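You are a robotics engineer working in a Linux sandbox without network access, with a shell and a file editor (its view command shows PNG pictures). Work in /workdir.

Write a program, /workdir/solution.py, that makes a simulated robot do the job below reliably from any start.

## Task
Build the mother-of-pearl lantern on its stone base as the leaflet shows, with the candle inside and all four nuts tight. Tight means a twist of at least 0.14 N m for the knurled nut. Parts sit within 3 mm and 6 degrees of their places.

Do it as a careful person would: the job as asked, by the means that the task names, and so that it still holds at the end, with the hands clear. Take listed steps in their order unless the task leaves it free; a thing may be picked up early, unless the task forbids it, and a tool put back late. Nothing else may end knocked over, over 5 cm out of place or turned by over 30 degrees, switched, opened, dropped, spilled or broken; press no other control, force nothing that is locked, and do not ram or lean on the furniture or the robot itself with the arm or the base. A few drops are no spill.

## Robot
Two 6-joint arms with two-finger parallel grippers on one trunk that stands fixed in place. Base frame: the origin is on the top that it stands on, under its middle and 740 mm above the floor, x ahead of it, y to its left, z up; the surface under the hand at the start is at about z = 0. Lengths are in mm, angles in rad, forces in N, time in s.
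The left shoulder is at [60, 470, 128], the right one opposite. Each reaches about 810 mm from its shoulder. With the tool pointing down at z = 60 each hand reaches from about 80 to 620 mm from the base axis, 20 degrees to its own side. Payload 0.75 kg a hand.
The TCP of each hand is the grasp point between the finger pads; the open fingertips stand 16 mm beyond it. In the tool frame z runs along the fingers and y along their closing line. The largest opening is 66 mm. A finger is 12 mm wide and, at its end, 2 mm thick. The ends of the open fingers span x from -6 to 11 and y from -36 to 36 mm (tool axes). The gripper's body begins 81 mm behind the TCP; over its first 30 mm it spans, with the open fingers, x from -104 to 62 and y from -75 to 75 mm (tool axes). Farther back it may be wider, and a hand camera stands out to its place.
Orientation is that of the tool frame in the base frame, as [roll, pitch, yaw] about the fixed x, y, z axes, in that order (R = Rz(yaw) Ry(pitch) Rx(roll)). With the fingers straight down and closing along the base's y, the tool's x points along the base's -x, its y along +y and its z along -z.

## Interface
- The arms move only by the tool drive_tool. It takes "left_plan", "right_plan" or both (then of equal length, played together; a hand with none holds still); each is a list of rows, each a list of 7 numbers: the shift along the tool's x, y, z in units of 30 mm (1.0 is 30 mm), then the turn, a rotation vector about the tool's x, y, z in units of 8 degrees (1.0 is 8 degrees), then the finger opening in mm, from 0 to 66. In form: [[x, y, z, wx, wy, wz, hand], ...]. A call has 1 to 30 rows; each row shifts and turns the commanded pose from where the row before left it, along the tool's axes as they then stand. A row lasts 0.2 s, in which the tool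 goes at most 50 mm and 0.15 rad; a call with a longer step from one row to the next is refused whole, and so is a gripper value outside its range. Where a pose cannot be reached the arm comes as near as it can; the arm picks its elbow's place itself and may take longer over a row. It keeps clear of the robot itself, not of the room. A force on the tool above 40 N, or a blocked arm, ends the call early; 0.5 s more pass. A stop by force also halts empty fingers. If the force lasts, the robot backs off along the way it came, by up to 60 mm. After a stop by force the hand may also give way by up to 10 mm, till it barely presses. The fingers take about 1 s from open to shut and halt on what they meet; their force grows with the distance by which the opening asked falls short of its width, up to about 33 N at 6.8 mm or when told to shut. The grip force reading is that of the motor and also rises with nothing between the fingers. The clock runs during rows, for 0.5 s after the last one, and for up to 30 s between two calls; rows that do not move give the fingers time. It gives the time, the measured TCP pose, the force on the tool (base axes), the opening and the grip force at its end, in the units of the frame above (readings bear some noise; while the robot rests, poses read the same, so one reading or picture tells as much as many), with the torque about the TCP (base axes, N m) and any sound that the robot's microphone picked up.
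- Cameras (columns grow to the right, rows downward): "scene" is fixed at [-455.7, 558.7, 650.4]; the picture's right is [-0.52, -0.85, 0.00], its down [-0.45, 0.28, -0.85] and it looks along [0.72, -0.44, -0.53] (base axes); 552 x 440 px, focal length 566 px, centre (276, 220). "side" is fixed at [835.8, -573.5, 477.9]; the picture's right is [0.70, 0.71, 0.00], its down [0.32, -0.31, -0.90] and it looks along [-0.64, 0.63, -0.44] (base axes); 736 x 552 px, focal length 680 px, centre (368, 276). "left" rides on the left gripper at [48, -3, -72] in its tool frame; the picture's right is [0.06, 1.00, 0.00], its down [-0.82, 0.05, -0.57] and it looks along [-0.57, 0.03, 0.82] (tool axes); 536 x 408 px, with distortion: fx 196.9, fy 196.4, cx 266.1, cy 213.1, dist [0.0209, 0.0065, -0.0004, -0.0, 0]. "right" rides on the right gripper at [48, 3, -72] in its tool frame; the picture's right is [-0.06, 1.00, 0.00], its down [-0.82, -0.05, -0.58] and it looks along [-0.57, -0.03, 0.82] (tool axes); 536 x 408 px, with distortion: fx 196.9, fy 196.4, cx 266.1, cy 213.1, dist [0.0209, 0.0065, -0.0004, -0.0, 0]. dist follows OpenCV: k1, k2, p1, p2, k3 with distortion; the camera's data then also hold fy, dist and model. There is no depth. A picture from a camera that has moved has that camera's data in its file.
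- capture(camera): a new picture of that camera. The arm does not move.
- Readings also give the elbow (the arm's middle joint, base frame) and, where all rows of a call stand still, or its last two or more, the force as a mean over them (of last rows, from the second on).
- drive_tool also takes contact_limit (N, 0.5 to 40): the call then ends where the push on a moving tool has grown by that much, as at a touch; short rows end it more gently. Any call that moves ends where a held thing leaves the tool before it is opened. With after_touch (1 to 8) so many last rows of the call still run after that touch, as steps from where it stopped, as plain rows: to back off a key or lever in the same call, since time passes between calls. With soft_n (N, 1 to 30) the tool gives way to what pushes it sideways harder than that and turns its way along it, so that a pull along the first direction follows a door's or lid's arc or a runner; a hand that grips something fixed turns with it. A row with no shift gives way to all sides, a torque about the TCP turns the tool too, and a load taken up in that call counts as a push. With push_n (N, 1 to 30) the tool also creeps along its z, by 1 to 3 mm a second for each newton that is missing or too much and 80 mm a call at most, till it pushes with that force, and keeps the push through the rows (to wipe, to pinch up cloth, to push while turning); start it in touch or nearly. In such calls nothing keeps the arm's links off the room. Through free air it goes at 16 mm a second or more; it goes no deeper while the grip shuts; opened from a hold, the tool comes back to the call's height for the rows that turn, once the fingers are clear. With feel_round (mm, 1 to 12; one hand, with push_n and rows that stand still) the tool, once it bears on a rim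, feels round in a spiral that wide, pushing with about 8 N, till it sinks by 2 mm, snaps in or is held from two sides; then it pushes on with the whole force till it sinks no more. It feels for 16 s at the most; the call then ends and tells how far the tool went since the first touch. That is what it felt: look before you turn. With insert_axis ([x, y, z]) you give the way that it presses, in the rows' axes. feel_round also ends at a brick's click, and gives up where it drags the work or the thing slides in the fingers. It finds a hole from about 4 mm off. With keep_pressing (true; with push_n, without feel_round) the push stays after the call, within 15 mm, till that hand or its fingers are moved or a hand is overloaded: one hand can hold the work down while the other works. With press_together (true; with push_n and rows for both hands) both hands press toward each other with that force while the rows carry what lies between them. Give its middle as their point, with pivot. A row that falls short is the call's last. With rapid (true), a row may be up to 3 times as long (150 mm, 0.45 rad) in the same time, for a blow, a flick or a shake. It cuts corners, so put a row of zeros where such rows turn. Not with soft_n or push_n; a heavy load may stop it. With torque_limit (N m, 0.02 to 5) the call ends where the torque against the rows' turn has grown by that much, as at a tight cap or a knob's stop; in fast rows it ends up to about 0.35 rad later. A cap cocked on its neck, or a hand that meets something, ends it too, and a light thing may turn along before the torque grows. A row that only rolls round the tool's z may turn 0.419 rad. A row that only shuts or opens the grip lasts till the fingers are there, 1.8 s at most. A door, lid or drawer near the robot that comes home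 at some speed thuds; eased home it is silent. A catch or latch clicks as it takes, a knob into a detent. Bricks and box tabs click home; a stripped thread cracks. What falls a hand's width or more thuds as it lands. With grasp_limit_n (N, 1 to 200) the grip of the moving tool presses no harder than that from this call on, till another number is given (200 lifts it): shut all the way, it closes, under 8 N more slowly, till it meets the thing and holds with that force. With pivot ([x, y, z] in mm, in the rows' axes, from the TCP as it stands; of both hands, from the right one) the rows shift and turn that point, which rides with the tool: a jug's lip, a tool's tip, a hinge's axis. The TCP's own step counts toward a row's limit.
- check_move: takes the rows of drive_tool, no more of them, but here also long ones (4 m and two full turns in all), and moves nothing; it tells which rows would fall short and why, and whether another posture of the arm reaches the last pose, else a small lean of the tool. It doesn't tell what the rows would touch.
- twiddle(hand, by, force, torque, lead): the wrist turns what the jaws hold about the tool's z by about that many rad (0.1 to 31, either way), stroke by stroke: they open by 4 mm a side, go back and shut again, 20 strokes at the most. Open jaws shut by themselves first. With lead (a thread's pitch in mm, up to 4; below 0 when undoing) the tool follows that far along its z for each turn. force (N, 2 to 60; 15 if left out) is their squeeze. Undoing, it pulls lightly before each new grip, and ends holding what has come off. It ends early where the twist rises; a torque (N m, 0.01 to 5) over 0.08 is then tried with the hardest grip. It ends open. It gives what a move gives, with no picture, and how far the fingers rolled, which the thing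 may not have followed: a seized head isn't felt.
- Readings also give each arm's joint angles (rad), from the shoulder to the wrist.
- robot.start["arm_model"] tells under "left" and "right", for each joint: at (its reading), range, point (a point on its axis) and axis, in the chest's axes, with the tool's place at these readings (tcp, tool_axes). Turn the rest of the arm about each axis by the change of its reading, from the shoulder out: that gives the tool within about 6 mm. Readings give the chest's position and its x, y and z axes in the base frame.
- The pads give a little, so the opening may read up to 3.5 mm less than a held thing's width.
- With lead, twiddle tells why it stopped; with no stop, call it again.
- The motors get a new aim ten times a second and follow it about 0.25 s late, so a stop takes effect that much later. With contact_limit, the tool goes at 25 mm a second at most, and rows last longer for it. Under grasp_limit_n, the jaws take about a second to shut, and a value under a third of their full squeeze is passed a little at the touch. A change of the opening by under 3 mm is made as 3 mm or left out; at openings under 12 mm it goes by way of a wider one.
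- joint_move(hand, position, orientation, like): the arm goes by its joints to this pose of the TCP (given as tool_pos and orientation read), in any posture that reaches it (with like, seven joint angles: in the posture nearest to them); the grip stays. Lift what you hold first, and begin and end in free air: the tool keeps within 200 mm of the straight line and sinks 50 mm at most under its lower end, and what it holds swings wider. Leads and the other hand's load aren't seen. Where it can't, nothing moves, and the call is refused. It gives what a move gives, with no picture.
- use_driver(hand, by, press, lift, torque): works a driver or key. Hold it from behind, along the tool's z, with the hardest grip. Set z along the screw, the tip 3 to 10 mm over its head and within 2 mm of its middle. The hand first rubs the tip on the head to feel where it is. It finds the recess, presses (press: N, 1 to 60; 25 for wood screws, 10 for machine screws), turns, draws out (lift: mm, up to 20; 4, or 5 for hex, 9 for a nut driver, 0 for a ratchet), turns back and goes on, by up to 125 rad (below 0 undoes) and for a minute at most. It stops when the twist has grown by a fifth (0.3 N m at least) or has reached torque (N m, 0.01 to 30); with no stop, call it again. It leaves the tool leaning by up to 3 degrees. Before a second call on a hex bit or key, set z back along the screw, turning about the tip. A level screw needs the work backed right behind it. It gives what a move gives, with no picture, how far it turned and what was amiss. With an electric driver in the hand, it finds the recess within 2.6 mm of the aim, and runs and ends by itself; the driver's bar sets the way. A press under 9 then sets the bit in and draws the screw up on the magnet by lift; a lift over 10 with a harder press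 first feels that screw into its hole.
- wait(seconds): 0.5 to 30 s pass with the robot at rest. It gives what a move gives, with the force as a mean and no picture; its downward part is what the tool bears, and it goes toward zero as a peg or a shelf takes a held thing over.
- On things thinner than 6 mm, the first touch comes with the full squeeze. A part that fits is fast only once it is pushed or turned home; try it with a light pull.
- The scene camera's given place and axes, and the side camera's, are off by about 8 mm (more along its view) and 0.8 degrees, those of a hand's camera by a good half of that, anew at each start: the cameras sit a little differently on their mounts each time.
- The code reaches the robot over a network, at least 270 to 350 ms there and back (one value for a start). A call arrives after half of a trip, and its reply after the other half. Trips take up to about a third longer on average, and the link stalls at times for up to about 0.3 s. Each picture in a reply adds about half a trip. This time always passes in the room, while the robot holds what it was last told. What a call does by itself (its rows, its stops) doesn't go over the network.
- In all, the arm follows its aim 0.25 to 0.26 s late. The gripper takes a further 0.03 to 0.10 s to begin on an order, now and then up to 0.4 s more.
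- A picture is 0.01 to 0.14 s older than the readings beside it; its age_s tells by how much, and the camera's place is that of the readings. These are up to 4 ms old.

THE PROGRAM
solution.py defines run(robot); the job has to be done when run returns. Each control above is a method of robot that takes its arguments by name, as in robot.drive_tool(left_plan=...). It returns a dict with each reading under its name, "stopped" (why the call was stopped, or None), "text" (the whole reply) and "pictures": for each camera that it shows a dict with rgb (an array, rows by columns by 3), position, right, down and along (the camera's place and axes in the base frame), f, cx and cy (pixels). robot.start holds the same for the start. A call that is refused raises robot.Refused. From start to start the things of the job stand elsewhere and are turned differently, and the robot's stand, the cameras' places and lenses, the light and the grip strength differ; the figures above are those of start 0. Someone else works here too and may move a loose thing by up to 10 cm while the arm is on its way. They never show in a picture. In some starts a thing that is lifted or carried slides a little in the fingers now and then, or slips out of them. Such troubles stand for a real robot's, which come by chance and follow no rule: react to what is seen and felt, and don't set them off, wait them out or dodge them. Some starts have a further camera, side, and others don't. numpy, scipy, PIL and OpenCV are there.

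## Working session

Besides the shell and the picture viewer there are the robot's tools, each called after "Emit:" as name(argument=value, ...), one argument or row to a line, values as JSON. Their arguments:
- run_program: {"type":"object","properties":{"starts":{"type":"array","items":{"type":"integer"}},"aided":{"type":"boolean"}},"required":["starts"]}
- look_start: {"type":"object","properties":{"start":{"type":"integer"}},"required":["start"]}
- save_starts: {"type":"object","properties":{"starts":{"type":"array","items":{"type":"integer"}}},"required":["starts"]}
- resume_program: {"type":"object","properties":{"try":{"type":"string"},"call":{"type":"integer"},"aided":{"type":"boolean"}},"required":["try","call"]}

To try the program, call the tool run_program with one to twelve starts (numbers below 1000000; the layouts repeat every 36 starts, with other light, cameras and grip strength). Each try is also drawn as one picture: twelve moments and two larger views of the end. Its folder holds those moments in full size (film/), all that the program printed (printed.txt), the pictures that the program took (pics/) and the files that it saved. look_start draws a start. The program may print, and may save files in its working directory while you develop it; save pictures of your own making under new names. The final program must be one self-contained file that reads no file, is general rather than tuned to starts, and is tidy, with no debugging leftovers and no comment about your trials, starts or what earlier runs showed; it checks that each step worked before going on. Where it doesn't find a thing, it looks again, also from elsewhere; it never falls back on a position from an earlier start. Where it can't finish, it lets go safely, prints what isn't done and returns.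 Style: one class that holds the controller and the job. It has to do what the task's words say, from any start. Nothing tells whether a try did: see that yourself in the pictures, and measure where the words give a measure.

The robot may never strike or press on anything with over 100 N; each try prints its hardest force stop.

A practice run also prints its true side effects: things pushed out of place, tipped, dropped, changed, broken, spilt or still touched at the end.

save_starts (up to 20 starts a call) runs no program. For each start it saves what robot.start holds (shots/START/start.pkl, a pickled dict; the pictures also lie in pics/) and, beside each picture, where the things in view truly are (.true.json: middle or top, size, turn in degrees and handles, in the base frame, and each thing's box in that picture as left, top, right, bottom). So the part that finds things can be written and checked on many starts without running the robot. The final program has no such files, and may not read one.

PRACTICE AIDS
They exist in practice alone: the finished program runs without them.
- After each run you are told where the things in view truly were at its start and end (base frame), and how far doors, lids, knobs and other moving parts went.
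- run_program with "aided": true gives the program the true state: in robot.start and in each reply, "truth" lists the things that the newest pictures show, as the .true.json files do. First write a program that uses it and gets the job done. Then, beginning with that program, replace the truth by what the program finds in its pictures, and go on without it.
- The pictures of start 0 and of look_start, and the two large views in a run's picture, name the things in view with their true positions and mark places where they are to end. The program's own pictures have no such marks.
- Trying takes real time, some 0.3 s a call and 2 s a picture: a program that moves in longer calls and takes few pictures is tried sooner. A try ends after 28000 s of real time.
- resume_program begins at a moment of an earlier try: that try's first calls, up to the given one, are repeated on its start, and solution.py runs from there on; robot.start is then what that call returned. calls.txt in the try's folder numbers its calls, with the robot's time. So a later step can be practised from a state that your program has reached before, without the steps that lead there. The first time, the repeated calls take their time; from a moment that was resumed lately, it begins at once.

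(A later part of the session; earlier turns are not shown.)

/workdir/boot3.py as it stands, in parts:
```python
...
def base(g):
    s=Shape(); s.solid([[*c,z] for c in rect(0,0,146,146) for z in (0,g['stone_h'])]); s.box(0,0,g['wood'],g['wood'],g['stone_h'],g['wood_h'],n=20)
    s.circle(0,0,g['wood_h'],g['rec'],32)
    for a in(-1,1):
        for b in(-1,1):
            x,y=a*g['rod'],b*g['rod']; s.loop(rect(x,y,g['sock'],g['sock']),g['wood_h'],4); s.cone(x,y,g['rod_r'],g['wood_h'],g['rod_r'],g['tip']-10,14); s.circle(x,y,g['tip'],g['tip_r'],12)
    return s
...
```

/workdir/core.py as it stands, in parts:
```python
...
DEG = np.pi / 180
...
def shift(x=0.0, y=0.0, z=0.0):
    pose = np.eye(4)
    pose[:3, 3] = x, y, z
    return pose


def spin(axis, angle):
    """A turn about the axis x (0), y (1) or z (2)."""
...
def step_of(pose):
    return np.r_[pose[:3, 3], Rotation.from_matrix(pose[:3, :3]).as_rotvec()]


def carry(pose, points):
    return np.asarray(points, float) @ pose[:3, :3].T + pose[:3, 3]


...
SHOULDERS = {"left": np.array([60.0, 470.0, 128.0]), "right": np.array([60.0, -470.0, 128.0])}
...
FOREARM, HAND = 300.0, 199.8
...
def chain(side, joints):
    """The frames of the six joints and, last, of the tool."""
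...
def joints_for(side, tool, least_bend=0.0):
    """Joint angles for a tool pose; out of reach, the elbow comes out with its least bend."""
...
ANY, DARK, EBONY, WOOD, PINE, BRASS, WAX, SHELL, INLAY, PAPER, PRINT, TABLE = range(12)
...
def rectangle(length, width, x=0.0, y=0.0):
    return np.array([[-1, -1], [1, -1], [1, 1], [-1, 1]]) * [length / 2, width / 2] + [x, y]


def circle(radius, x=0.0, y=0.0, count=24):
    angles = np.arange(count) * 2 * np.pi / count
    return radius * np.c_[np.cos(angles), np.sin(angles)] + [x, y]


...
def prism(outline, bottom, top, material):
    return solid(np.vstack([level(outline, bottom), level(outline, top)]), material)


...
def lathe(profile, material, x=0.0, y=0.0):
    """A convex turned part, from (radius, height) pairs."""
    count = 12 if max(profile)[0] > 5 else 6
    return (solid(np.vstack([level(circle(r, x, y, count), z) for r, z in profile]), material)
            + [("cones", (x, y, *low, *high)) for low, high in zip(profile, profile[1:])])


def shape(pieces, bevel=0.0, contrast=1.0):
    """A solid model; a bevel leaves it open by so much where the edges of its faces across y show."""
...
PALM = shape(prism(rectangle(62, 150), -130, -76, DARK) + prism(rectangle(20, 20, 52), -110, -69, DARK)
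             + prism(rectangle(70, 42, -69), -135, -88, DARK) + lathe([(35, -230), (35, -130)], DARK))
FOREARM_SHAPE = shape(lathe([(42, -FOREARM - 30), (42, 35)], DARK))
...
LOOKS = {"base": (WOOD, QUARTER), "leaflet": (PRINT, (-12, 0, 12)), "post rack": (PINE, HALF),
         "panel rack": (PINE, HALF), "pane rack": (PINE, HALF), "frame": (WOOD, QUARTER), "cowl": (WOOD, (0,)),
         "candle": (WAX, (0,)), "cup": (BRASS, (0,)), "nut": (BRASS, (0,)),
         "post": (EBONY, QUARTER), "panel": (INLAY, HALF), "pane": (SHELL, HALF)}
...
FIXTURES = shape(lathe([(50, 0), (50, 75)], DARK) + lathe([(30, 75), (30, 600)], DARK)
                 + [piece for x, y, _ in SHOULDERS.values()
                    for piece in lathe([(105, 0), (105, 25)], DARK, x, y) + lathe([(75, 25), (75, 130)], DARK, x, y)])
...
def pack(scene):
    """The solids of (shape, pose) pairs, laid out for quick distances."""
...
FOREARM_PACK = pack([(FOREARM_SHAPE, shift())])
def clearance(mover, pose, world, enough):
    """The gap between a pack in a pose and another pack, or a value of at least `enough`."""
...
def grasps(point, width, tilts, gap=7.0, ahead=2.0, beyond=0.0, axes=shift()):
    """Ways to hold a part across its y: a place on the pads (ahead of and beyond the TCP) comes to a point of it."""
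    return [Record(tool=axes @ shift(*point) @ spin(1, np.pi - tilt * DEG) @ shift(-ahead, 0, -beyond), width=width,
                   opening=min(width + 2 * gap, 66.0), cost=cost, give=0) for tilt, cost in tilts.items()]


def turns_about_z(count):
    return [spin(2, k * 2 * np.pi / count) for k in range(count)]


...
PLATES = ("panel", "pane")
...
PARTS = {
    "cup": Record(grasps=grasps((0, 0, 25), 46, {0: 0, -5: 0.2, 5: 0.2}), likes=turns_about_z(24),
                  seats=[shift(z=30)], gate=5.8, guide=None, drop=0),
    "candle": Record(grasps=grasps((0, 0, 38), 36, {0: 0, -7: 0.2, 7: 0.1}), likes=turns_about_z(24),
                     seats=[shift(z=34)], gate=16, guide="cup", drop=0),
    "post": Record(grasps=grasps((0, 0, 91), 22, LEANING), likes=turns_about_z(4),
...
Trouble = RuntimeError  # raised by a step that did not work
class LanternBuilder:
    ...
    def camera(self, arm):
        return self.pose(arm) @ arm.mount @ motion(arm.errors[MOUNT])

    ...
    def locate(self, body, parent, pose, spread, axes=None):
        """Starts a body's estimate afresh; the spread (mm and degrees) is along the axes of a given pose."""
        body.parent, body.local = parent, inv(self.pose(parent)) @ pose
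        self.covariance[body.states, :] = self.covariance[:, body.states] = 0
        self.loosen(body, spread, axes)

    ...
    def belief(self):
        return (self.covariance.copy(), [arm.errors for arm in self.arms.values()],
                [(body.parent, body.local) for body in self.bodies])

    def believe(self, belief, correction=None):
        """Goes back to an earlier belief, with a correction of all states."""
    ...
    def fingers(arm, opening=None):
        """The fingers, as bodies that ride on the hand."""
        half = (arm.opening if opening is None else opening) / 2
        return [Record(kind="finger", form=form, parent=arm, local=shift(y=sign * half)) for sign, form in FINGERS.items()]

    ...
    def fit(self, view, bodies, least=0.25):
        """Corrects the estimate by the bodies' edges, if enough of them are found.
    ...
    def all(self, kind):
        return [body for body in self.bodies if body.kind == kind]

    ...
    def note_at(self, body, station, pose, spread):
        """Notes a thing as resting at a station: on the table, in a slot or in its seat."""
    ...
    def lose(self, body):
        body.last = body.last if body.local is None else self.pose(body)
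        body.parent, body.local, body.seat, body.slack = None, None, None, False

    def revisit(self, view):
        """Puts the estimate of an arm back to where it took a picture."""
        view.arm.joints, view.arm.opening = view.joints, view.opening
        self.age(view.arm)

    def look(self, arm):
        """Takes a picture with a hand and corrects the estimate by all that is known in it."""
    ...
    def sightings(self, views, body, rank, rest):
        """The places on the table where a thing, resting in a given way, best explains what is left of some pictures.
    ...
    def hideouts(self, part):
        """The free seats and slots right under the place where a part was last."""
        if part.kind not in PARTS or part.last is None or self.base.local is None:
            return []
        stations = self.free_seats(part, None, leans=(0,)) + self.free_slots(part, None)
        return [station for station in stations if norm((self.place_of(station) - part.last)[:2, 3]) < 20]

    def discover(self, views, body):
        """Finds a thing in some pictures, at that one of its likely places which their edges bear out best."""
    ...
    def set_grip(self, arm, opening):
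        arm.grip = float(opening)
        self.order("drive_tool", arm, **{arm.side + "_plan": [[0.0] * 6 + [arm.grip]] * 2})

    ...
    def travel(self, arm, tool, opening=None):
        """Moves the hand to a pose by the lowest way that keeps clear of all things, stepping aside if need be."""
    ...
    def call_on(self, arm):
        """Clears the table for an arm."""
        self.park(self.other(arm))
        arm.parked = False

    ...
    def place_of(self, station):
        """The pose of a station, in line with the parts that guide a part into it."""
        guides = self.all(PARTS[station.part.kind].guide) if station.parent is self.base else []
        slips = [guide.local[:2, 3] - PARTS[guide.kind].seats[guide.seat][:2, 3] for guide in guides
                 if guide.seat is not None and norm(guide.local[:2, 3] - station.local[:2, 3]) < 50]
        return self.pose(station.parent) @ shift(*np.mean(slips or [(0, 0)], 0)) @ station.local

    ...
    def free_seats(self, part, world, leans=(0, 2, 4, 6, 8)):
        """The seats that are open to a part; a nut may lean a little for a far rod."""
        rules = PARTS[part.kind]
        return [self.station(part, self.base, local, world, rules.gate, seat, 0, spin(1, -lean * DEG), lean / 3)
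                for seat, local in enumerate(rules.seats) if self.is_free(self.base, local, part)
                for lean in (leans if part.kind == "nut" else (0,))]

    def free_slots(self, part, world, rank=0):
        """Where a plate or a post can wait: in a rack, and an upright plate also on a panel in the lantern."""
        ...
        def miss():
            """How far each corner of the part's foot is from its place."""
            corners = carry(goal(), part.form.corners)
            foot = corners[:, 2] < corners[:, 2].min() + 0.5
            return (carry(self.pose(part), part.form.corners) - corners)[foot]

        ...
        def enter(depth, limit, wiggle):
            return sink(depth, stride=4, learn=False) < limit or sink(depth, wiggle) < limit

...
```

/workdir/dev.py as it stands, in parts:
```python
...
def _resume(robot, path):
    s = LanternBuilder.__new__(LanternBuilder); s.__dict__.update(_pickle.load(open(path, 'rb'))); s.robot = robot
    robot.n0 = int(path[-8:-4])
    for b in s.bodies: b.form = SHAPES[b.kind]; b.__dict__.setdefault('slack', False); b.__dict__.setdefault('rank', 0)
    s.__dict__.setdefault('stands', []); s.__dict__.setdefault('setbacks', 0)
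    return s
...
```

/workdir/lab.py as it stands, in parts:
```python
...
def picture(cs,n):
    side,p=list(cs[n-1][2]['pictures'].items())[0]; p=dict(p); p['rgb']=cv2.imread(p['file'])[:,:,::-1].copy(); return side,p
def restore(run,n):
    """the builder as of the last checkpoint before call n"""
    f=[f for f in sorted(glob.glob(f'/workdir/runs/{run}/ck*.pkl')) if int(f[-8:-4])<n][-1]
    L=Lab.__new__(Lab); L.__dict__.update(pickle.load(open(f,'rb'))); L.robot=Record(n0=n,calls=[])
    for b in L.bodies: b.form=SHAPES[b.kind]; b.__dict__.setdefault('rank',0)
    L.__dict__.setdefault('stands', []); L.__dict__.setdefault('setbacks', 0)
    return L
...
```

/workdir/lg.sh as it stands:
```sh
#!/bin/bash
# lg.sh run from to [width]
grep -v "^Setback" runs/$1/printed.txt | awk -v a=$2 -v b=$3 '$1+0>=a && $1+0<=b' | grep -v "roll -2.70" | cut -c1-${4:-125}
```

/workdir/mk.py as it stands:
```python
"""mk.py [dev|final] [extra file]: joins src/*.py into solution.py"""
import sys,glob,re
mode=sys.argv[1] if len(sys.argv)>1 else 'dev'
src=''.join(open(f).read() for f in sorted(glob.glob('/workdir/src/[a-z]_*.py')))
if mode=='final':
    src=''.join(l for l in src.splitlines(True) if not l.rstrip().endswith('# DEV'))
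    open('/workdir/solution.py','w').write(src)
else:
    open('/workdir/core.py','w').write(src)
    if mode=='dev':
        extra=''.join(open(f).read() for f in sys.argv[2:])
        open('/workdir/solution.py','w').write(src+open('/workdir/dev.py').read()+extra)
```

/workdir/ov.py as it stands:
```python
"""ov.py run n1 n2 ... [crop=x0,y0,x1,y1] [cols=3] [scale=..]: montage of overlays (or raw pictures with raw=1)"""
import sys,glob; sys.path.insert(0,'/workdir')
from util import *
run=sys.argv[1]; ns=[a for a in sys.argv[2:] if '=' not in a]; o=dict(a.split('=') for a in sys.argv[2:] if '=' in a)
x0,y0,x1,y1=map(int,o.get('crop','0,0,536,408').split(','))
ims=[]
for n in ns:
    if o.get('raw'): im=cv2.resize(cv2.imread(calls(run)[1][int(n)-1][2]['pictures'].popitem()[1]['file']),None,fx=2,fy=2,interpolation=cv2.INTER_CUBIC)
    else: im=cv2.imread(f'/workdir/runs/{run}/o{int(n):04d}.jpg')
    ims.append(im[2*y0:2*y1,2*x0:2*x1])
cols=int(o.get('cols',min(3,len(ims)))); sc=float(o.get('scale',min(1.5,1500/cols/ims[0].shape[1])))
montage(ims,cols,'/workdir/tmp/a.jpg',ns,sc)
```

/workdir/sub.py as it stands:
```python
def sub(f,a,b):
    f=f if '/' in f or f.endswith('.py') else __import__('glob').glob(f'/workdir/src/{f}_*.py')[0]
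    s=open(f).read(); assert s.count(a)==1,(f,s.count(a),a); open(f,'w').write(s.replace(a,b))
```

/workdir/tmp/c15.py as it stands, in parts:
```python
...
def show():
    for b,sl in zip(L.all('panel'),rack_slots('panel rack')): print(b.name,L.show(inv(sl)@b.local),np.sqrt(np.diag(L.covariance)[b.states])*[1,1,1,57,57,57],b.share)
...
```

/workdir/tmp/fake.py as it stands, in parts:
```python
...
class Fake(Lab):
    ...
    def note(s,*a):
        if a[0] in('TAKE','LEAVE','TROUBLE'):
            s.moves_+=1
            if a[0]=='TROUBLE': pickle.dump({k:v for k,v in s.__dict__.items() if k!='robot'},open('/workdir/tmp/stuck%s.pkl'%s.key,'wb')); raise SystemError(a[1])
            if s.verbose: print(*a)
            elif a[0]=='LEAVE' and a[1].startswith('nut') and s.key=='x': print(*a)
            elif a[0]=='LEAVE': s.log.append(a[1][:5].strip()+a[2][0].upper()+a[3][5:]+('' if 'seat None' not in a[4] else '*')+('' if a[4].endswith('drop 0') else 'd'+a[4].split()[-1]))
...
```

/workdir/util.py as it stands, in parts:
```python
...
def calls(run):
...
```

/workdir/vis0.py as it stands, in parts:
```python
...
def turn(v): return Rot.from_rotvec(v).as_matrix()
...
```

View /workdir/tmp/a.jpg

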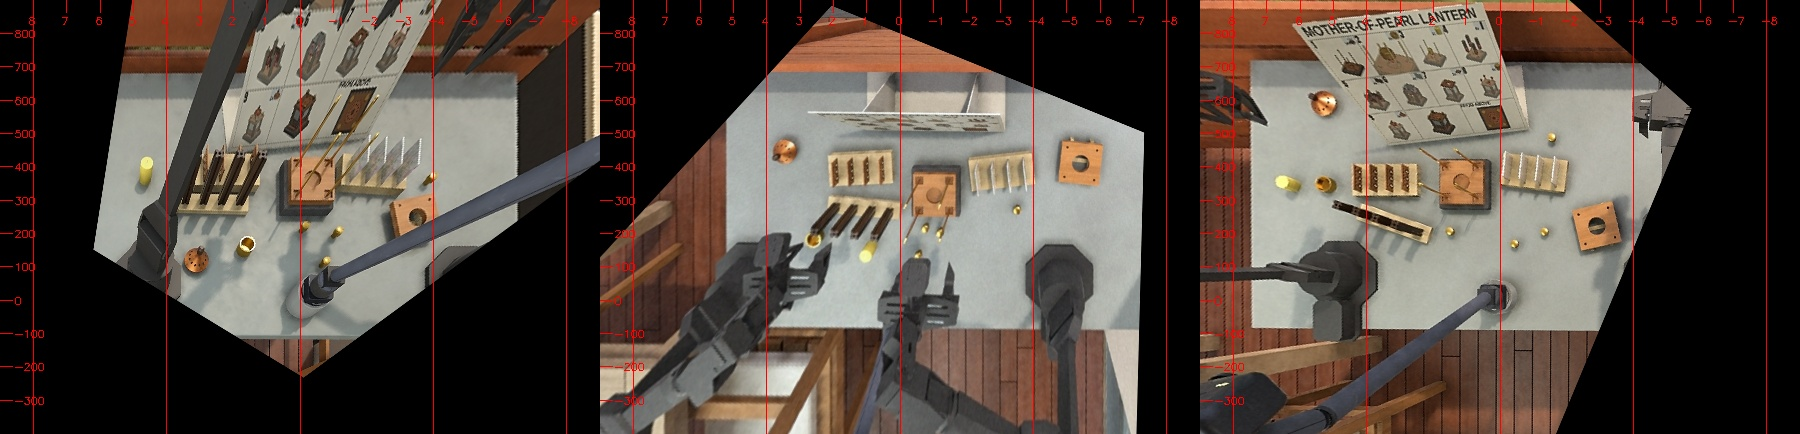

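```bash
cd /workdir && python - <<'E'
from sub import sub
# shapes
sub('b','''WALL = shape(prism(rectangle(900, 40, -30, -720), 0, 600, ANY))  # the house, to the right of the base
''','''GUARDS = shape([piece for x, y, _ in SHOULDERS.values() for piece in prism(circle(113, x, y), 0, 100, ANY)])

# The room, counted from the middle of the table: the table's half width and the face of the house on its right.
TABLE_SIDE, HOUSE = 620.0, -700.0
WALL = shape(prism(rectangle(900, 40, -30, HOUSE - 20), 0, 600, ANY))
''')
sub('b','''FOREARM_PACK = pack([(FOREARM_SHAPE, shift())])
''','''FOREARM_PACK, GUARD_PACK = pack([(FOREARM_SHAPE, shift())]), pack([(GUARDS, shift())])
''')
sub('b','''FOREARM_SHAPE = shape(lathe([(42, -FOREARM - 30), (42, 35)], DARK))
''','''FOREARM_SHAPE = shape(lathe([(42, -FOREARM - 30), (42, 35)], DARK))
ELBOW_SHAPE = shape(prism(rectangle(110, 100, -30), -25, 25, DARK))
''')
sub('b','''    "panel": [(2, shift(0, 20, 2) @ spin(0, np.pi / 2))],
    "pane": [(2, shift(0, 29, 2) @ spin(0, np.pi / 2))],''','''    "panel": [(0, shift()), (2, shift(0, 20, 2) @ spin(0, np.pi / 2))],
    "pane": [(0, shift()), (2, shift(0, 29, 2) @ spin(0, np.pi / 2))],''')
sub('b','''[grasp for tilt in (0, -6, 12, 24, 36, 48)
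                            for grasp in grasps((min(tilt * 0.7, 10), 0, 42), 4, {tilt: abs(tilt) / 30}, 8)],''','''[grasp for tilt in (0, -6, 12, 24, 36, 48)
                            for grasp in grasps((min(tilt * 0.7, 12), 0, 42), 4, {tilt: abs(tilt) / 30}, 8)],''')
# pictures
sub('c','''    spots = np.mgrid[-20:720:grid, -740:740:grid].reshape(2, -1).T
''','''    spots = np.mgrid[-90:680:grid, search.sides[0]:search.sides[1]:grid].reshape(2, -1).T
''')
sub('e','''        for view in views:
            self.revisit(view)
            search = Record(members=members, telling=LOOKS[body.kind][0], to_camera=inv(self.camera(view.arm)),
''','''        sides = (-740, 740) if self.base.local is None else (self.middle() - TABLE_SIDE, self.middle() + TABLE_SIDE)
        for view in views:
            self.revisit(view)
            search = Record(members=members, telling=LOOKS[body.kind][0], to_camera=inv(self.camera(view.arm)), sides=sides,
''')
sub('e','''        An outline tells little of how a thing on its side is turned, so there is a list of places for each turn.
''','''        An outline tells little of how a post or a thing on its side is turned, so there is a list of places for each turn.
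''')
sub('e','''        return [[Record(station=self.station(body, None, pose @ inv(rest) @ turn @ rest, None, rank=rank), view=view)
                 for _, pose, view in found[:2 if on_side else 5]] for turn in turns_about_z(12 if on_side else 1)]
''','''        turns = turns_about_z(12)[:12 if on_side else 3 if body.kind == "post" else 1]
        return [[Record(station=self.station(body, None, pose @ inv(rest) @ turn @ rest, None, rank=rank), view=view)
                 for _, pose, view in found[:2 if len(turns) > 1 else 5]] for turn in turns]
''')
sub('e','''            self.locate(body, None, pose, [spread, spread, 0, 0, 0, 0 if is_round else spread * (0.7 + station.rank)])
''','''            turn = 0 if is_round else spread * (0.7 + max(station.rank, body.kind == "post"))
            self.locate(body, None, pose, [spread, spread, 0, 0, 0, turn])
''')
sub('e','''        """The free seats and slots right under the place where a part was last."""
        if part.kind not in PARTS or part.last is None or self.base.local is None:
            return []
        stations = self.free_seats(part, None, leans=(0,)) + self.free_slots(part, None)
        return [station for station in stations if norm((self.place_of(station) - part.last)[:2, 3]) < 20]
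''','''        """The free seats and slots right under the place where a part was last, and that place, if it may be stuck there."""
        if part.kind not in PARTS or part.last is None or self.base.local is None:
            return []
        stations = [station for station in self.free_seats(part, None, leans=(0,)) + self.free_slots(part, None)
                    if norm((self.place_of(station) - part.last)[:2, 3]) < 20]
        return stations + [self.station(part, station.parent, inv(self.pose(station.parent)) @ part.last, None, station.gate)
                           for station in stations[:1] if 5 < (part.last - self.place_of(station))[2, 3] < station.gate - 8]
''')
sub('e','''        point = carry(body.last if body.local is None else self.pose(body), body.form.centre)
''','''        point = carry(body.last if body.local is None else self.pose(body), body.form.centre)
        if body.local is None and not self.hideouts(body):
            point[2] = min(point[2], body.form.radius)
''')
sub('e','''                options.append((rate(distance, sight[:3, 2]) + 25 * norm(joints[3:] - arm.joints[3:]), tool))
        hand = self.hand(arm, 66)
        for _, tool in sorted(options, key=lambda option: option[0]):
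            if carry(tool, hand.corners)[:, 2].min() > 45 and all(clearance(hand, tool, world, room) >= room for world, room in rooms):
                return tool
''','''                options.append((rate(distance, sight[:3, 2]) + 25 * norm(joints[3:] - arm.joints[3:]), tool, joints))
        hand = self.hand(arm, [66])
        for _, tool, joints in sorted(options, key=lambda option: option[0]):
            if (carry(tool, hand.corners)[:, 2].min() > 45 and self.leeway(arm, joints, hand, 15) >= 15
                    and all(clearance(hand, tool, world, room) >= room for world, room in rooms)):
                return tool
''')
sub('d','''rank=0, regrip=False, handled=0, slack=False))''','''rank=0, regrip=False, handled=0, tried=[], slack=False))''')
# motion
sub('f','''        return self.reading["stopped"]
''','''        return self.reading["stopped"] or ("out of reach" if "out of reach" in self.reading["text"] else None)
''')
sub('f','''            arm.held = None
            self.lose(part)
''','''            arm.held, part.tried = None, []
            self.lose(part)
''')
sub('f','''    def obstacles(self, but=None, extra=()):
        room = [(FIXTURES, shift()), (WALL, shift(y=100 if self.base.local is None else self.base.local[1, 3]))]
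''','''    def middle(self):
        """Where the table's middle lies along y; till the stone base shows that, the house counts as near."""
        return 100.0 if self.base.local is None else self.base.local[1, 3]

    def obstacles(self, but=None, extra=()):
        room = [(FIXTURES, shift()), (WALL, shift(y=self.middle()))]
''')
sub('f','''    def hand(self, arm, opening, part=None):
        return pack([(PALM, shift())] + [(body.form, body.local) for body in self.fingers(arm, opening) + [part] if body])
''','''    def hand(self, arm, openings, part=None):
        bodies = [finger for opening in openings for finger in self.fingers(arm, opening)] + [part]
        return pack([(PALM, shift())] + [(body.form, body.local) for body in bodies if body])

    def leeway(self, arm, joints, hand, enough):
        """How far the elbow keeps from the house, and the hand from where the robot guards the feet of its arms."""
        frames = chain(arm.side, joints)
        elbow = carry(frames[2], ELBOW_SHAPE.corners)[:, 1].min() - self.middle() - HOUSE - 12
        return clearance(hand, frames[6], GUARD_PACK, min(elbow, enough))
''')
sub('f','''        hand = self.hand(arm, max(arm.opening, opening or 0), arm.held)
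''','''        hand = self.hand(arm, [max(arm.opening, opening or 0)], arm.held)
''')
sub('f','''            return clearance(hand, pose, world, min(25, carry(pose, hand.corners)[:, 2].min()))
''','''            return clearance(hand, pose, world, self.leeway(arm, joints, hand, min(25, carry(pose, hand.corners)[:, 2].min())))
''')
sub('f','''        if best.lack > 0.7:
''','''        if best.lack > 0.7 or ends[1] < -4:
''')
# planning
sub('g','''            if tool[2, 2] < -0.45 + 0.1 * grasp.give and abs(tool[2, 1]) < 0.2:
''','''            tries = sum(side == arm.side and norm(old[:3, 3] - tool[:3, 3]) + 80 * norm(old[:3, 2] - tool[:3, 2]) < 12
                        for side, old in station.part.tried)
            if tool[2, 2] < -0.45 + 0.1 * grasp.give and abs(tool[2, 1]) < 0.2 and tries < 2:
''')
sub('g','''                    options.append((strain + 0.3 * joints[0, 3] ** 2 + 0.12 * joints[0, 5] ** 2, like, tool))
        best, hand = None, options and self.hand(arm, grasp.width + 10 if seated else grasp.opening)
        least = 1 - 2 * grasp.give
        for cost, like, tool in sorted(options, key=lambda option: option[0]):
            if best and cost >= best.cost:
                break
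            forearm = chain(arm.side, joints_for(arm.side, tool))[3]
            if carry(tool, hand.corners)[:, 2].min() < least - 0.5 or (
                    tool[2, 2] > -0.9 and clearance(FOREARM_PACK, forearm, station.world, 15) < 15):
                continue
            for drop in range(0, 1 + rules.drop * seated, 2):
                room = 8
                for z in''','''                    cost = station.cost + strain * (1 + 2 * screwed) + 0.3 * joints[0, 3] ** 2 + 0.12 * joints[0, 5] ** 2
                    options.append((cost + 2 * tries, like, tool, joints[0]))
        best, hand = None, options and self.hand(arm, [grasp.width - 1, grasp.width + 10 if seated else grasp.opening])
        least = 1 - 2 * grasp.give
        for cost, like, tool, joints in sorted(options, key=lambda option: option[0]):
            if best and cost >= best.cost:
                break
            if carry(tool, hand.corners)[:, 2].min() < least - 0.5 or (
                    tool[2, 2] > -0.9 and clearance(FOREARM_PACK, chain(arm.side, joints)[3], station.world, 15) < 15):
                continue
            leeway = self.leeway(arm, joints, hand, 8)
            for drop in range(0, 1 + rules.drop * seated, 2):
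                room = leeway
                for z in''')
sub('g','''                roomy = station.cost + cost + drop / 6
''','''                roomy = cost + drop / 4
''')
sub('g','''        if seated and station.part.kind == "nut" and (grasp.tool''','''        screwed = seated and station.part.kind == "nut"
        if screwed and (grasp.tool''')
sub('g','''spin(1, -lean * DEG), lean / 3)''','''spin(1, -lean * DEG), lean * 0.75)''')
sub('g','''        if rest is None:
''','''        if rest is None or part.kind in PLATES and not rank:
''')
# handling
sub('h','''        self.call_on(arm)
        self.travel(arm, tool(hold.station.rise), grasp.opening)
''','''        part.tried.append((arm.side, tool()))
        self.call_on(arm)
        self.travel(arm, tool(hold.station.rise), grasp.opening)
''')
sub('h','''                break
        self.set_grip(arm, 0)
        self.note("gripped''','''                break
        if abs(miss[:3]).max() > 5:
            raise Trouble(f"the {arm.side} hand does not get to the {part.kind}")
        self.set_grip(arm, 0)
        self.note("gripped''')
sub('h','''        arm.held, part.regrip = None, False
        self.set_grip(arm, min(part.width + (10 if station.gate else 30), 66))
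        self.note_at(part, station, self.place_of(station) @ hold.like, 1.5 + hold.drop / 3)
''','''        arm.held, part.regrip, released = None, False, self.pose(part)
        self.set_grip(arm, min(part.width + (10 if station.gate else 30), 66))
        self.note_at(part, station, self.place_of(station) @ hold.like, 1.5)
''')
sub('h','''        if max(shares) < 0.28:
            self.lose(part)
''','''        if max(shares) < 0.28:
            self.lose(part)
            part.last = released
''')
sub('h','''                last = 12 if part.kind in PLATES and len(steps) > 1 else 6 if part.kind in PLATES else 4
                if all(enter(*step) for step in steps + [(end, end + last, 1.5 if steps else 2.5 + attempt)]):
''','''                limit = end + 4 if part.kind not in PLATES else max(end + 12, gate / 2 - 3) if len(steps) > 1 else end + 6
                if all(enter(*step) for step in steps + [(end, limit, 1.5 if steps else 2.5 + attempt)]):
''')
sub('h','''self.hand(arm, part.width + 20, part)''','''self.hand(arm, [part.width + 20], part)''')
E
sed -i 's/b.__dict__.setdefault(.rank.,0)/b.__dict__.setdefault("rank",0); b.__dict__.setdefault("tried",[])/' lab.py
sed -i "s/b.__dict__.setdefault('rank', 0)/b.__dict__.setdefault('rank', 0); b.__dict__.setdefault('tried', [])/" dev.py
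python mk.py core && grep -n "self.hand(" src/*.py | cut -c1-150; cat tmp/disc.py
```

```text
src/e_seeing.py:158:        hand = self.hand(arm, [66])
src/f_motion.py:130:        hand = self.hand(arm, [max(arm.opening, opening or 0)], arm.held)
src/g_planning.py:40:        best, hand = None, options and self.hand(arm, [grasp.width - 1, grasp.width + 10 if seated else grasp.opening])
src/h_handling.py:148:        hand, outward = self.hand(arm, [part.width + 20], part), chain(arm.side, arm.joints)[1][:3, 0]
import sys; sys.path.insert(0,'/workdir')
from lab import *
start,cs=calls('019_start49')
def setup(ck,ns):
    L=restore('019_start49',ck+1); views=[]
    L.note=lambda *a:print(*a)
    for n in ns:
        side,p=picture(cs,n-893)
        L.robot.capture=lambda camera:{'pictures':{side:p}}
        L.arms[side].opening=66; L.arms[side].travelled=[]
        views.append(L.look(L.arms[side]))
    return L,views
if __name__=='__main__':
    L,views=setup(896,(908,911,914))
    nut=L.all('nut')[0]; before=L.belief()
    for tilt in (0,22.6):
        rest=shift(z=7*np.cos(tilt*DEG) if tilt else 11)@spin(1,(90-tilt)*DEG)
        rest=shift(*-carry(rest,nut.form.centre)[:2])@rest
        for yaw in range(0,360,30):
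            L.believe(before)
            L.note_at(nut,L.station(nut,None,None,None,rank=1),shift(172,-132)@spin(2,yaw*DEG)@rest,6)
            sh=[]
            for v in views+views:
                L.revisit(v); sh.append(L.fit(v,[nut]) or 0)
            T=L.pose(nut); print(tilt,yaw,carry(T,nut.form.centre).round(1),'%.0f'%np.degrees(np.arctan2(T[1,2],T[0,2])),np.round(sh,2))
```

```bash
cd /workdir && ./lg.sh 021_start82 192 300 130; ./lg.sh 021_start74 795 900 130; ls runs/021_start82/pics | awk -F_ '$1>=200 && $1<=226 && /png/' | tr '\n' ' '; ls runs/021_start74/pics | awk -F_ '$1>=800 && $1<=880 && /png/' | tr '\n' ' '; ls runs/021_start82/ck02* runs/021_start74/ck08*; grep -n "def calls" -A4 util.py
```

```text
 192 left (0.1 -0.9 0.0 | 0.0 0.0 -0.0) share 0.63
 192 TAKE post 4 right tilt 12 [ 99. -80.   0.] seat None q [ 1.44  0.09  1.95  0.07  0.89 -0.17] cost 0.0 drop 0
 198 confirm 0.6311072457479107 0.6311072457479107
 200 take miss [ 0.4 -0.3 -1. ] [-0.3 -0.1 -0.1] share 0.65
 201 gripped 21.4 of 22.0 20.8
 202 STOP stopped in row 10 (right hand): the held thing left the tool; the commanded pose is now the measured one [101. -79. 130.
 204 TROUBLE the post slipped out of the fingers
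 213 discover post 4 [101. -84.   0.] [0. 0. 1.] rank 0 [0.44, 0.52, 0.52]
 222 discover post 4 [101. -86.   0.] [0. 0. 1.] rank 0 [0.36, 0.3, 0.34]
 222 TAKE post 4 right tilt 12 [101. -86.   0.] seat None q [ 1.41  0.08  1.96  0.14  0.9  -0.47] cost 0.0 drop 0
 225 confirm 0.2276090495822245 0.2276090495822245
 225 TROUBLE the post is not where it was
 234 discover post 4 [106. -84.   0.] [0. 0. 1.] rank 0 [0.36, 0.38, 0.28]
 243 TROUBLE the post is not to be seen
 252 discover post 4 [ 99. -86.   0.] [0. 0. 1.] rank 0 [0.41, 0.39, 0.36]
 261 discover post 4 [105. -84.   0.] [0. 0. 1.] rank 0 [0.34, 0.22, 0.34]
 261 TAKE post 4 right tilt 12 [105. -84.   0.] seat None q [ 1.37  0.1   1.93  0.2   0.95 -0.8 ] cost 0.1 drop 0
 264 confirm 0.16585821337529508 0.16585821337529508
 264 TROUBLE the post is not where it was
 273 discover post 4 [106. -87.   0.] [0. 0. 1.] rank 0 [0.35, 0.23, 0.38]
 282 TROUBLE the post is not to be seen
 291 discover post 4 [106. -85.   0.] [0. 0. 1.] rank 0 [0.36, 0.28, 0.34]
 300 discover post 4 [102. -84.   0.] [0. 0. 1.] rank 0 [0.4, 0.4, 0.35]
 300 TAKE post 4 right tilt 24 [102. -84.   0.] seat None q [ 1.35 -0.    2.12  0.33  0.67 -0.69] cost 0.1 drop 0
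 795 confirm 0.9416597013197586 0.9416597013197586
 797 take miss [-0.4 -0.1  0.6] [-0.3  0.1  0.1] share 0.98
 798 gripped 20.4 of 22.0 24.0
 800 held (0.0 0.0 -1.1 | 0.1 -0.5 0.0) share 0.70
 800 LEAVE nut 3 left tilt -0 [235.  -5. 145.] seat 3 q [-1.23  0.55  0.97  0.03  1.64  0.14] cost 0.8 drop 0
 802 STOP stopped in row 9 (left hand): the held thing left the tool; the commanded pose is now the measured one [122. -70. 129.]
 804 TROUBLE the nut slipped out of the fingers
 868 TROUBLE the nut is not to be seen
201_left.png 205_left.png 209_left.png 213_left.png 215_left.png 218_left.png 221_left.png 224_left.png 226_left.png 800_right.png 802_right.png 809_right.png 811_right.png 817_right.png 819_right.png 821_right.png 823_right.png 831_right.png 833_right.png 849_right.png 857_left.png 859_left.png 862_left.png 872_right.png 875_right.png 878_right.png runs/021_start74/ck0800.pkl
runs/021_start74/ck0804.pkl
runs/021_start74/ck0868.pkl
runs/021_start82/ck0204.pkl
runs/021_start82/ck0222.pkl
runs/021_start82/ck0225.pkl
runs/021_start82/ck0243.pkl
runs/021_start82/ck0261.pkl
runs/021_start82/ck0264.pkl
runs/021_start82/ck0282.pkl
15:def calls(run):
16-    start,cs=pickle.load(open(f'/workdir/runs/{run}/calls.pkl','rb'))
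17-    fs=sorted((int(os.path.basename(f).split('_')[0]),f) for f in glob.glob(f'/workdir/runs/{run}/pics/*.png'))
18-    fs=[f for n,f in fs if n>0]
19-    fs=fs[max(0,len(fs)-sum(len(c[2]['pictures']) for c in cs if isinstance(c[2],dict))):]
```

```bash
cd /workdir && cat > tmp/disc3.py <<'E'
import sys; sys.path.insert(0,'/workdir')
from lab import *
def setup(run,ck,last):
    start,cs=calls(run)
    L=restore(run,ck+1); views=[]
    L.note=lambda *a:print(*a)
    for n in range(ck+1,last+1):
        if cs[n-1][0]!='capture': continue
        side,p=picture(cs,n)
        L.robot.capture=lambda camera:{'pictures':{side:p}}
        L.arms[side].opening=66; L.arms[side].travelled=[]
        views.append(L.look(L.arms[side]))
    return L,views
if __name__=='__main__':
  for run,ck,last,name,cut in (('021_start82',204,213,'post 4',0),('021_start82',204,222,'post 4',3),('021_start82',225,234,'post 4',0),('021_start74',804,813,'nut 3',0),('021_start74',804,868,'nut 3',3)):
    L,views=setup(run,ck,last); part=[b for b in L.bodies if b.name==name][0]; t=time.time()
    print(run,ck,last,len(views),L.discover(views[cut:],part),'%.1f s'%(time.time()-t), part.local is not None and L.show(part.local))
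E
python tmp/disc3.py
```

```text
discover post 4 [106. -86.   0.] [0. 0. 1.] rank 0 [0.36, 0.32, 0.33]
021_start82 204 213 3 True 1.2 s (106.1 -86.4 0.0 | 0.0 0.0 40.7)
discover post 4 [101. -85.   0.] [0. 0. 1.] rank 0 [0.37, 0.36, 0.22]
discover post 4 [101. -86.   0.] [0. 0. 1.] rank 0 [0.45, 0.39, 0.34]
discover post 4 [101. -84.   0.] [0. 0. 1.] rank 0 [0.59, 0.62, 0.59]
021_start82 204 222 6 True 1.4 s (100.9 -84.2 0.0 | 0.0 0.0 89.3)
discover post 4 [102. -88.   0.] [0. 0. 1.] rank 0 [0.48, 0.22, 0.35]
discover post 4 [101. -87.   0.] [0. 0. 1.] rank 0 [0.44, 0.33, 0.39]
021_start82 225 234 3 True 1.3 s (101.0 -87.0 0.0 | 0.0 0.0 114.4)
021_start74 804 813 2 False 0.0 s False
discover nut 3 [ -43. -125.    0.] [0. 0. 1.] rank 0 [0.96, 0.84, 0.92, 0.79]
discover nut 3 [ -49. -135.   11.] [0.5  0.87 0.  ] rank 1 [1.22, 0.99, 1.17, 1.21]
021_start74 804 868 19 True 1.9 s (-49.3 -134.8 11.0 | -46.8 80.9 46.8)
```

```bash
cd /workdir && cat > tmp/disc4.py <<'E'
import sys; sys.path[:0]=['/workdir','/workdir/tmp']
from disc3 import *
for ck,last,cut in ((204,213,0),(204,222,3),(225,234,0),(225,243,3),(243,252,0),(264,273,0)):
    L,views=setup('021_start82',ck,last); views=views[cut:]; part=L.all('post')[3]; before=L.belief()
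    G=L.sightings(views,part,0,shift())[0]
    print(ck,last,[L.show(g.station.local) for g in G])
    g=G[0]
    for ys in (4,10):
      out=[]
      for yaw in range(0,90,10):
        L.believe(before); L.locate(part,None,shift(*g.station.local[:3,3])@spin(2,yaw*DEG),[6,6,0,0,0,ys]); sh=[]
        for v in [g.view]+[v for v in views if v is not g.view]:
            L.revisit(v); sh.append(L.fit(v,[part]) or 0)
        out.append('%.2f@%2.0f'%(np.median(sh),np.degrees(step_of(part.local)[5])%90))
      print('  ',ys,' '.join(out))
E
python tmp/disc4.py; python ov.py 021_start82 207 210 213 216 219 222 cols=3 raw=1
```

```text
204 213 ['(104.2 -87.4 0.0 | 0.0 0.0 42.4)', '(108.7 -78.4 0.0 | 0.0 0.0 43.3)']
   4 0.58@90 0.31@17 0.31@18 0.27@33 0.27@38 0.33@47 0.39@66 0.33@68 0.57@89
   10 0.58@90 0.30@18 0.31@18 0.28@34 0.33@41 0.33@40 0.37@67 0.38@68 0.31@67
204 222 ['(104.2 -87.4 0.0 | 0.0 0.0 37.1)', '(108.7 -78.4 0.0 | 0.0 0.0 34.3)']
   4 0.59@89 0.27@16 0.29@16 0.31@33 0.33@47 0.32@50 0.39@67 0.39@67 0.59@89
   10 0.59@89 0.28@16 0.28@16 0.31@34 0.35@51 0.32@50 0.39@67 0.39@67 0.59@89
225 234 ['(104.2 -87.5 0.0 | 0.0 0.0 39.8)', '(108.7 -78.4 0.0 | 0.0 0.0 41.5)']
   4 0.56@89 0.27@15 0.28@17 0.30@33 0.28@37 0.31@58 0.34@65 0.36@67 0.55@88
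   10 0.55@89 0.27@19 0.28@19 0.29@34 0.29@36 0.33@35 0.34@66 0.34@66 0.56@89
225 243 ['(101.9 -86.4 0.0 | 0.0 0.0 52.9)', '(104.2 -83.0 0.0 | 0.0 0.0 37.1)']
   4 0.60@89 0.30@14 0.30@18 0.23@23 0.29@48 0.31@51 0.26@69 0.25@70 0.36@70
   10 0.60@89 0.29@18 0.30@18 0.34@22 0.24@52 0.31@52 0.26@69 0.25@70 0.25@69
243 252 ['(101.9 -87.4 0.0 | 0.0 0.0 45.9)', '(108.7 -78.4 0.0 | 0.0 0.0 39.8)']
   4 0.61@89 0.40@13 0.35@16 0.27@31 0.31@34 0.34@49 0.37@65 0.45@67 0.61@89
   10 0.61@89 0.37@15 0.40@13 0.32@33 0.32@33 0.34@64 0.38@66 0.44@67 0.61@89
264 273 ['(99.7 -82.9 0.0 | 0.0 0.0 36.2)', '(-117.1 133.9 0.0 | 0.0 0.0 45.5)']
   4 0.59@90 0.41@13 0.31@19 0.30@29 0.35@42 0.31@47 0.39@67 0.38@68 0.60@89
   10 0.61@90 0.36@16 0.41@14 0.33@33 0.31@46 0.27@37 0.39@67 0.38@67 0.61@90
```

View /workdir/tmp/a.jpg

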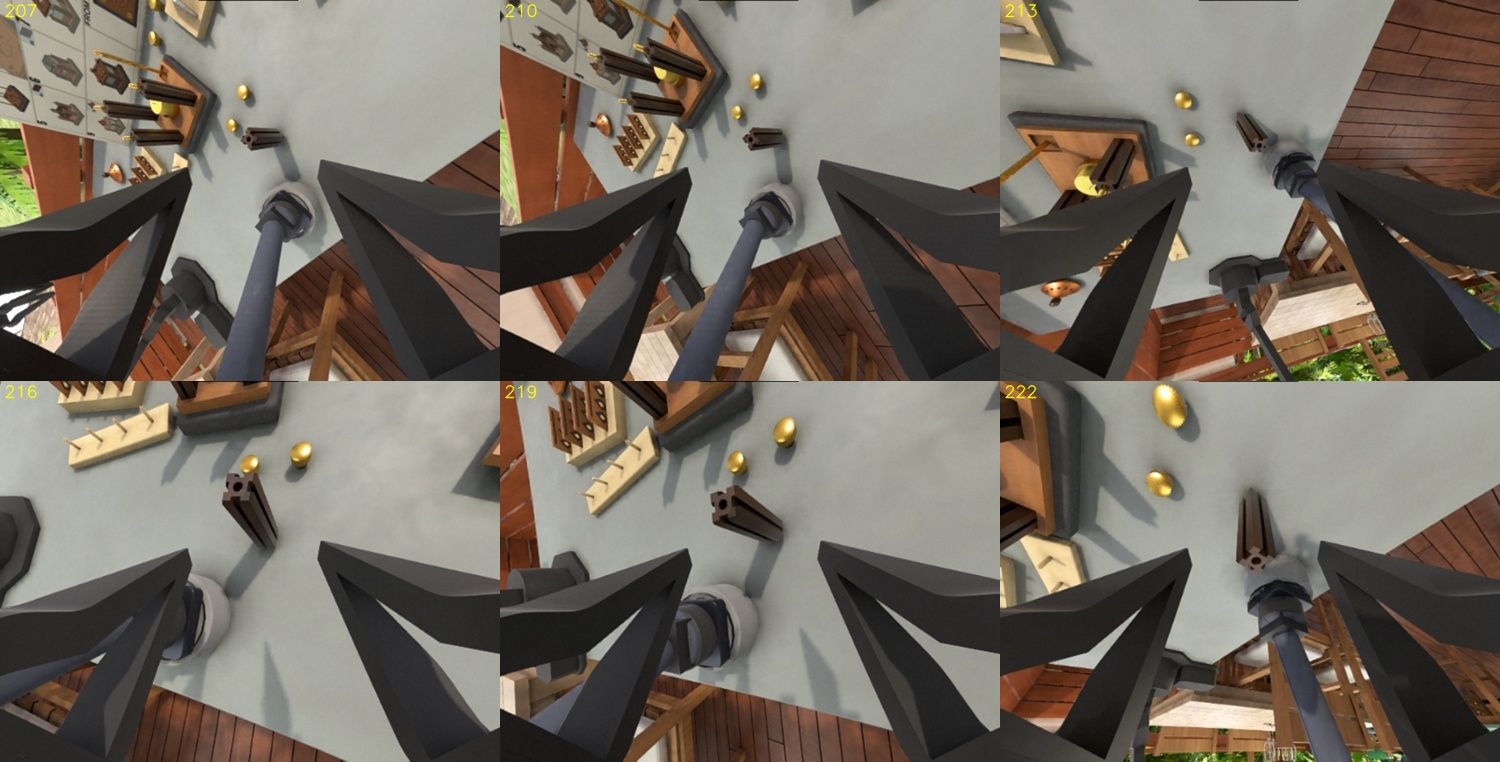

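```bash
cd /workdir && python - <<'E'
from sub import sub
sub('e','''        turns = turns_about_z(12)[:12 if on_side else 3 if body.kind == "post" else 1]
''','''        turns = turns_about_z(12) if on_side else turns_about_z(36)[:9 if body.kind == "post" else 1]
''')
sub('e','''            turn = 0 if is_round else spread * (0.7 + max(station.rank, body.kind == "post"))
            self.locate(body, None, pose, [spread, spread, 0, 0, 0, turn])
''','''            self.locate(body, None, pose, [spread, spread, 0, 0, 0, 0 if is_round else spread * (0.7 + station.rank)])
''')
E
python mk.py core; python tmp/disc3.py | grep -v "^discover"; (time python tmp/fake.py 1 10 12 15 18 2 23 29 3 5 7 9 36 39 40 41 42 44 > tmp/fakeA.txt 2>&1 &) ; time python tmp/fake.py 45 47 48 49 51 58 73 74 75 79 82 86 88 89 90 91 92 93 > tmp/fakeB.txt 2>&1; cat tmp/fakeA.txt tmp/fakeB.txt | cut -c1-330
```

```text
021_start82 204 213 3 True 1.4 s (100.9 -84.5 0.0 | 0.0 0.0 89.8)
021_start82 204 222 6 True 1.7 s (100.9 -84.2 0.0 | 0.0 0.0 89.3)
021_start82 225 234 3 True 1.5 s (100.8 -84.7 0.0 | 0.0 0.0 89.1)
021_start74 804 813 2 False 0.0 s False
021_start74 804 868 19 True 1.8 s (-49.3 -134.8 11.0 | -46.8 80.9 46.8)
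Still running in the background as job /tmp/bash_jobs.1000/6a0ebba2901e (pid 9177).
```

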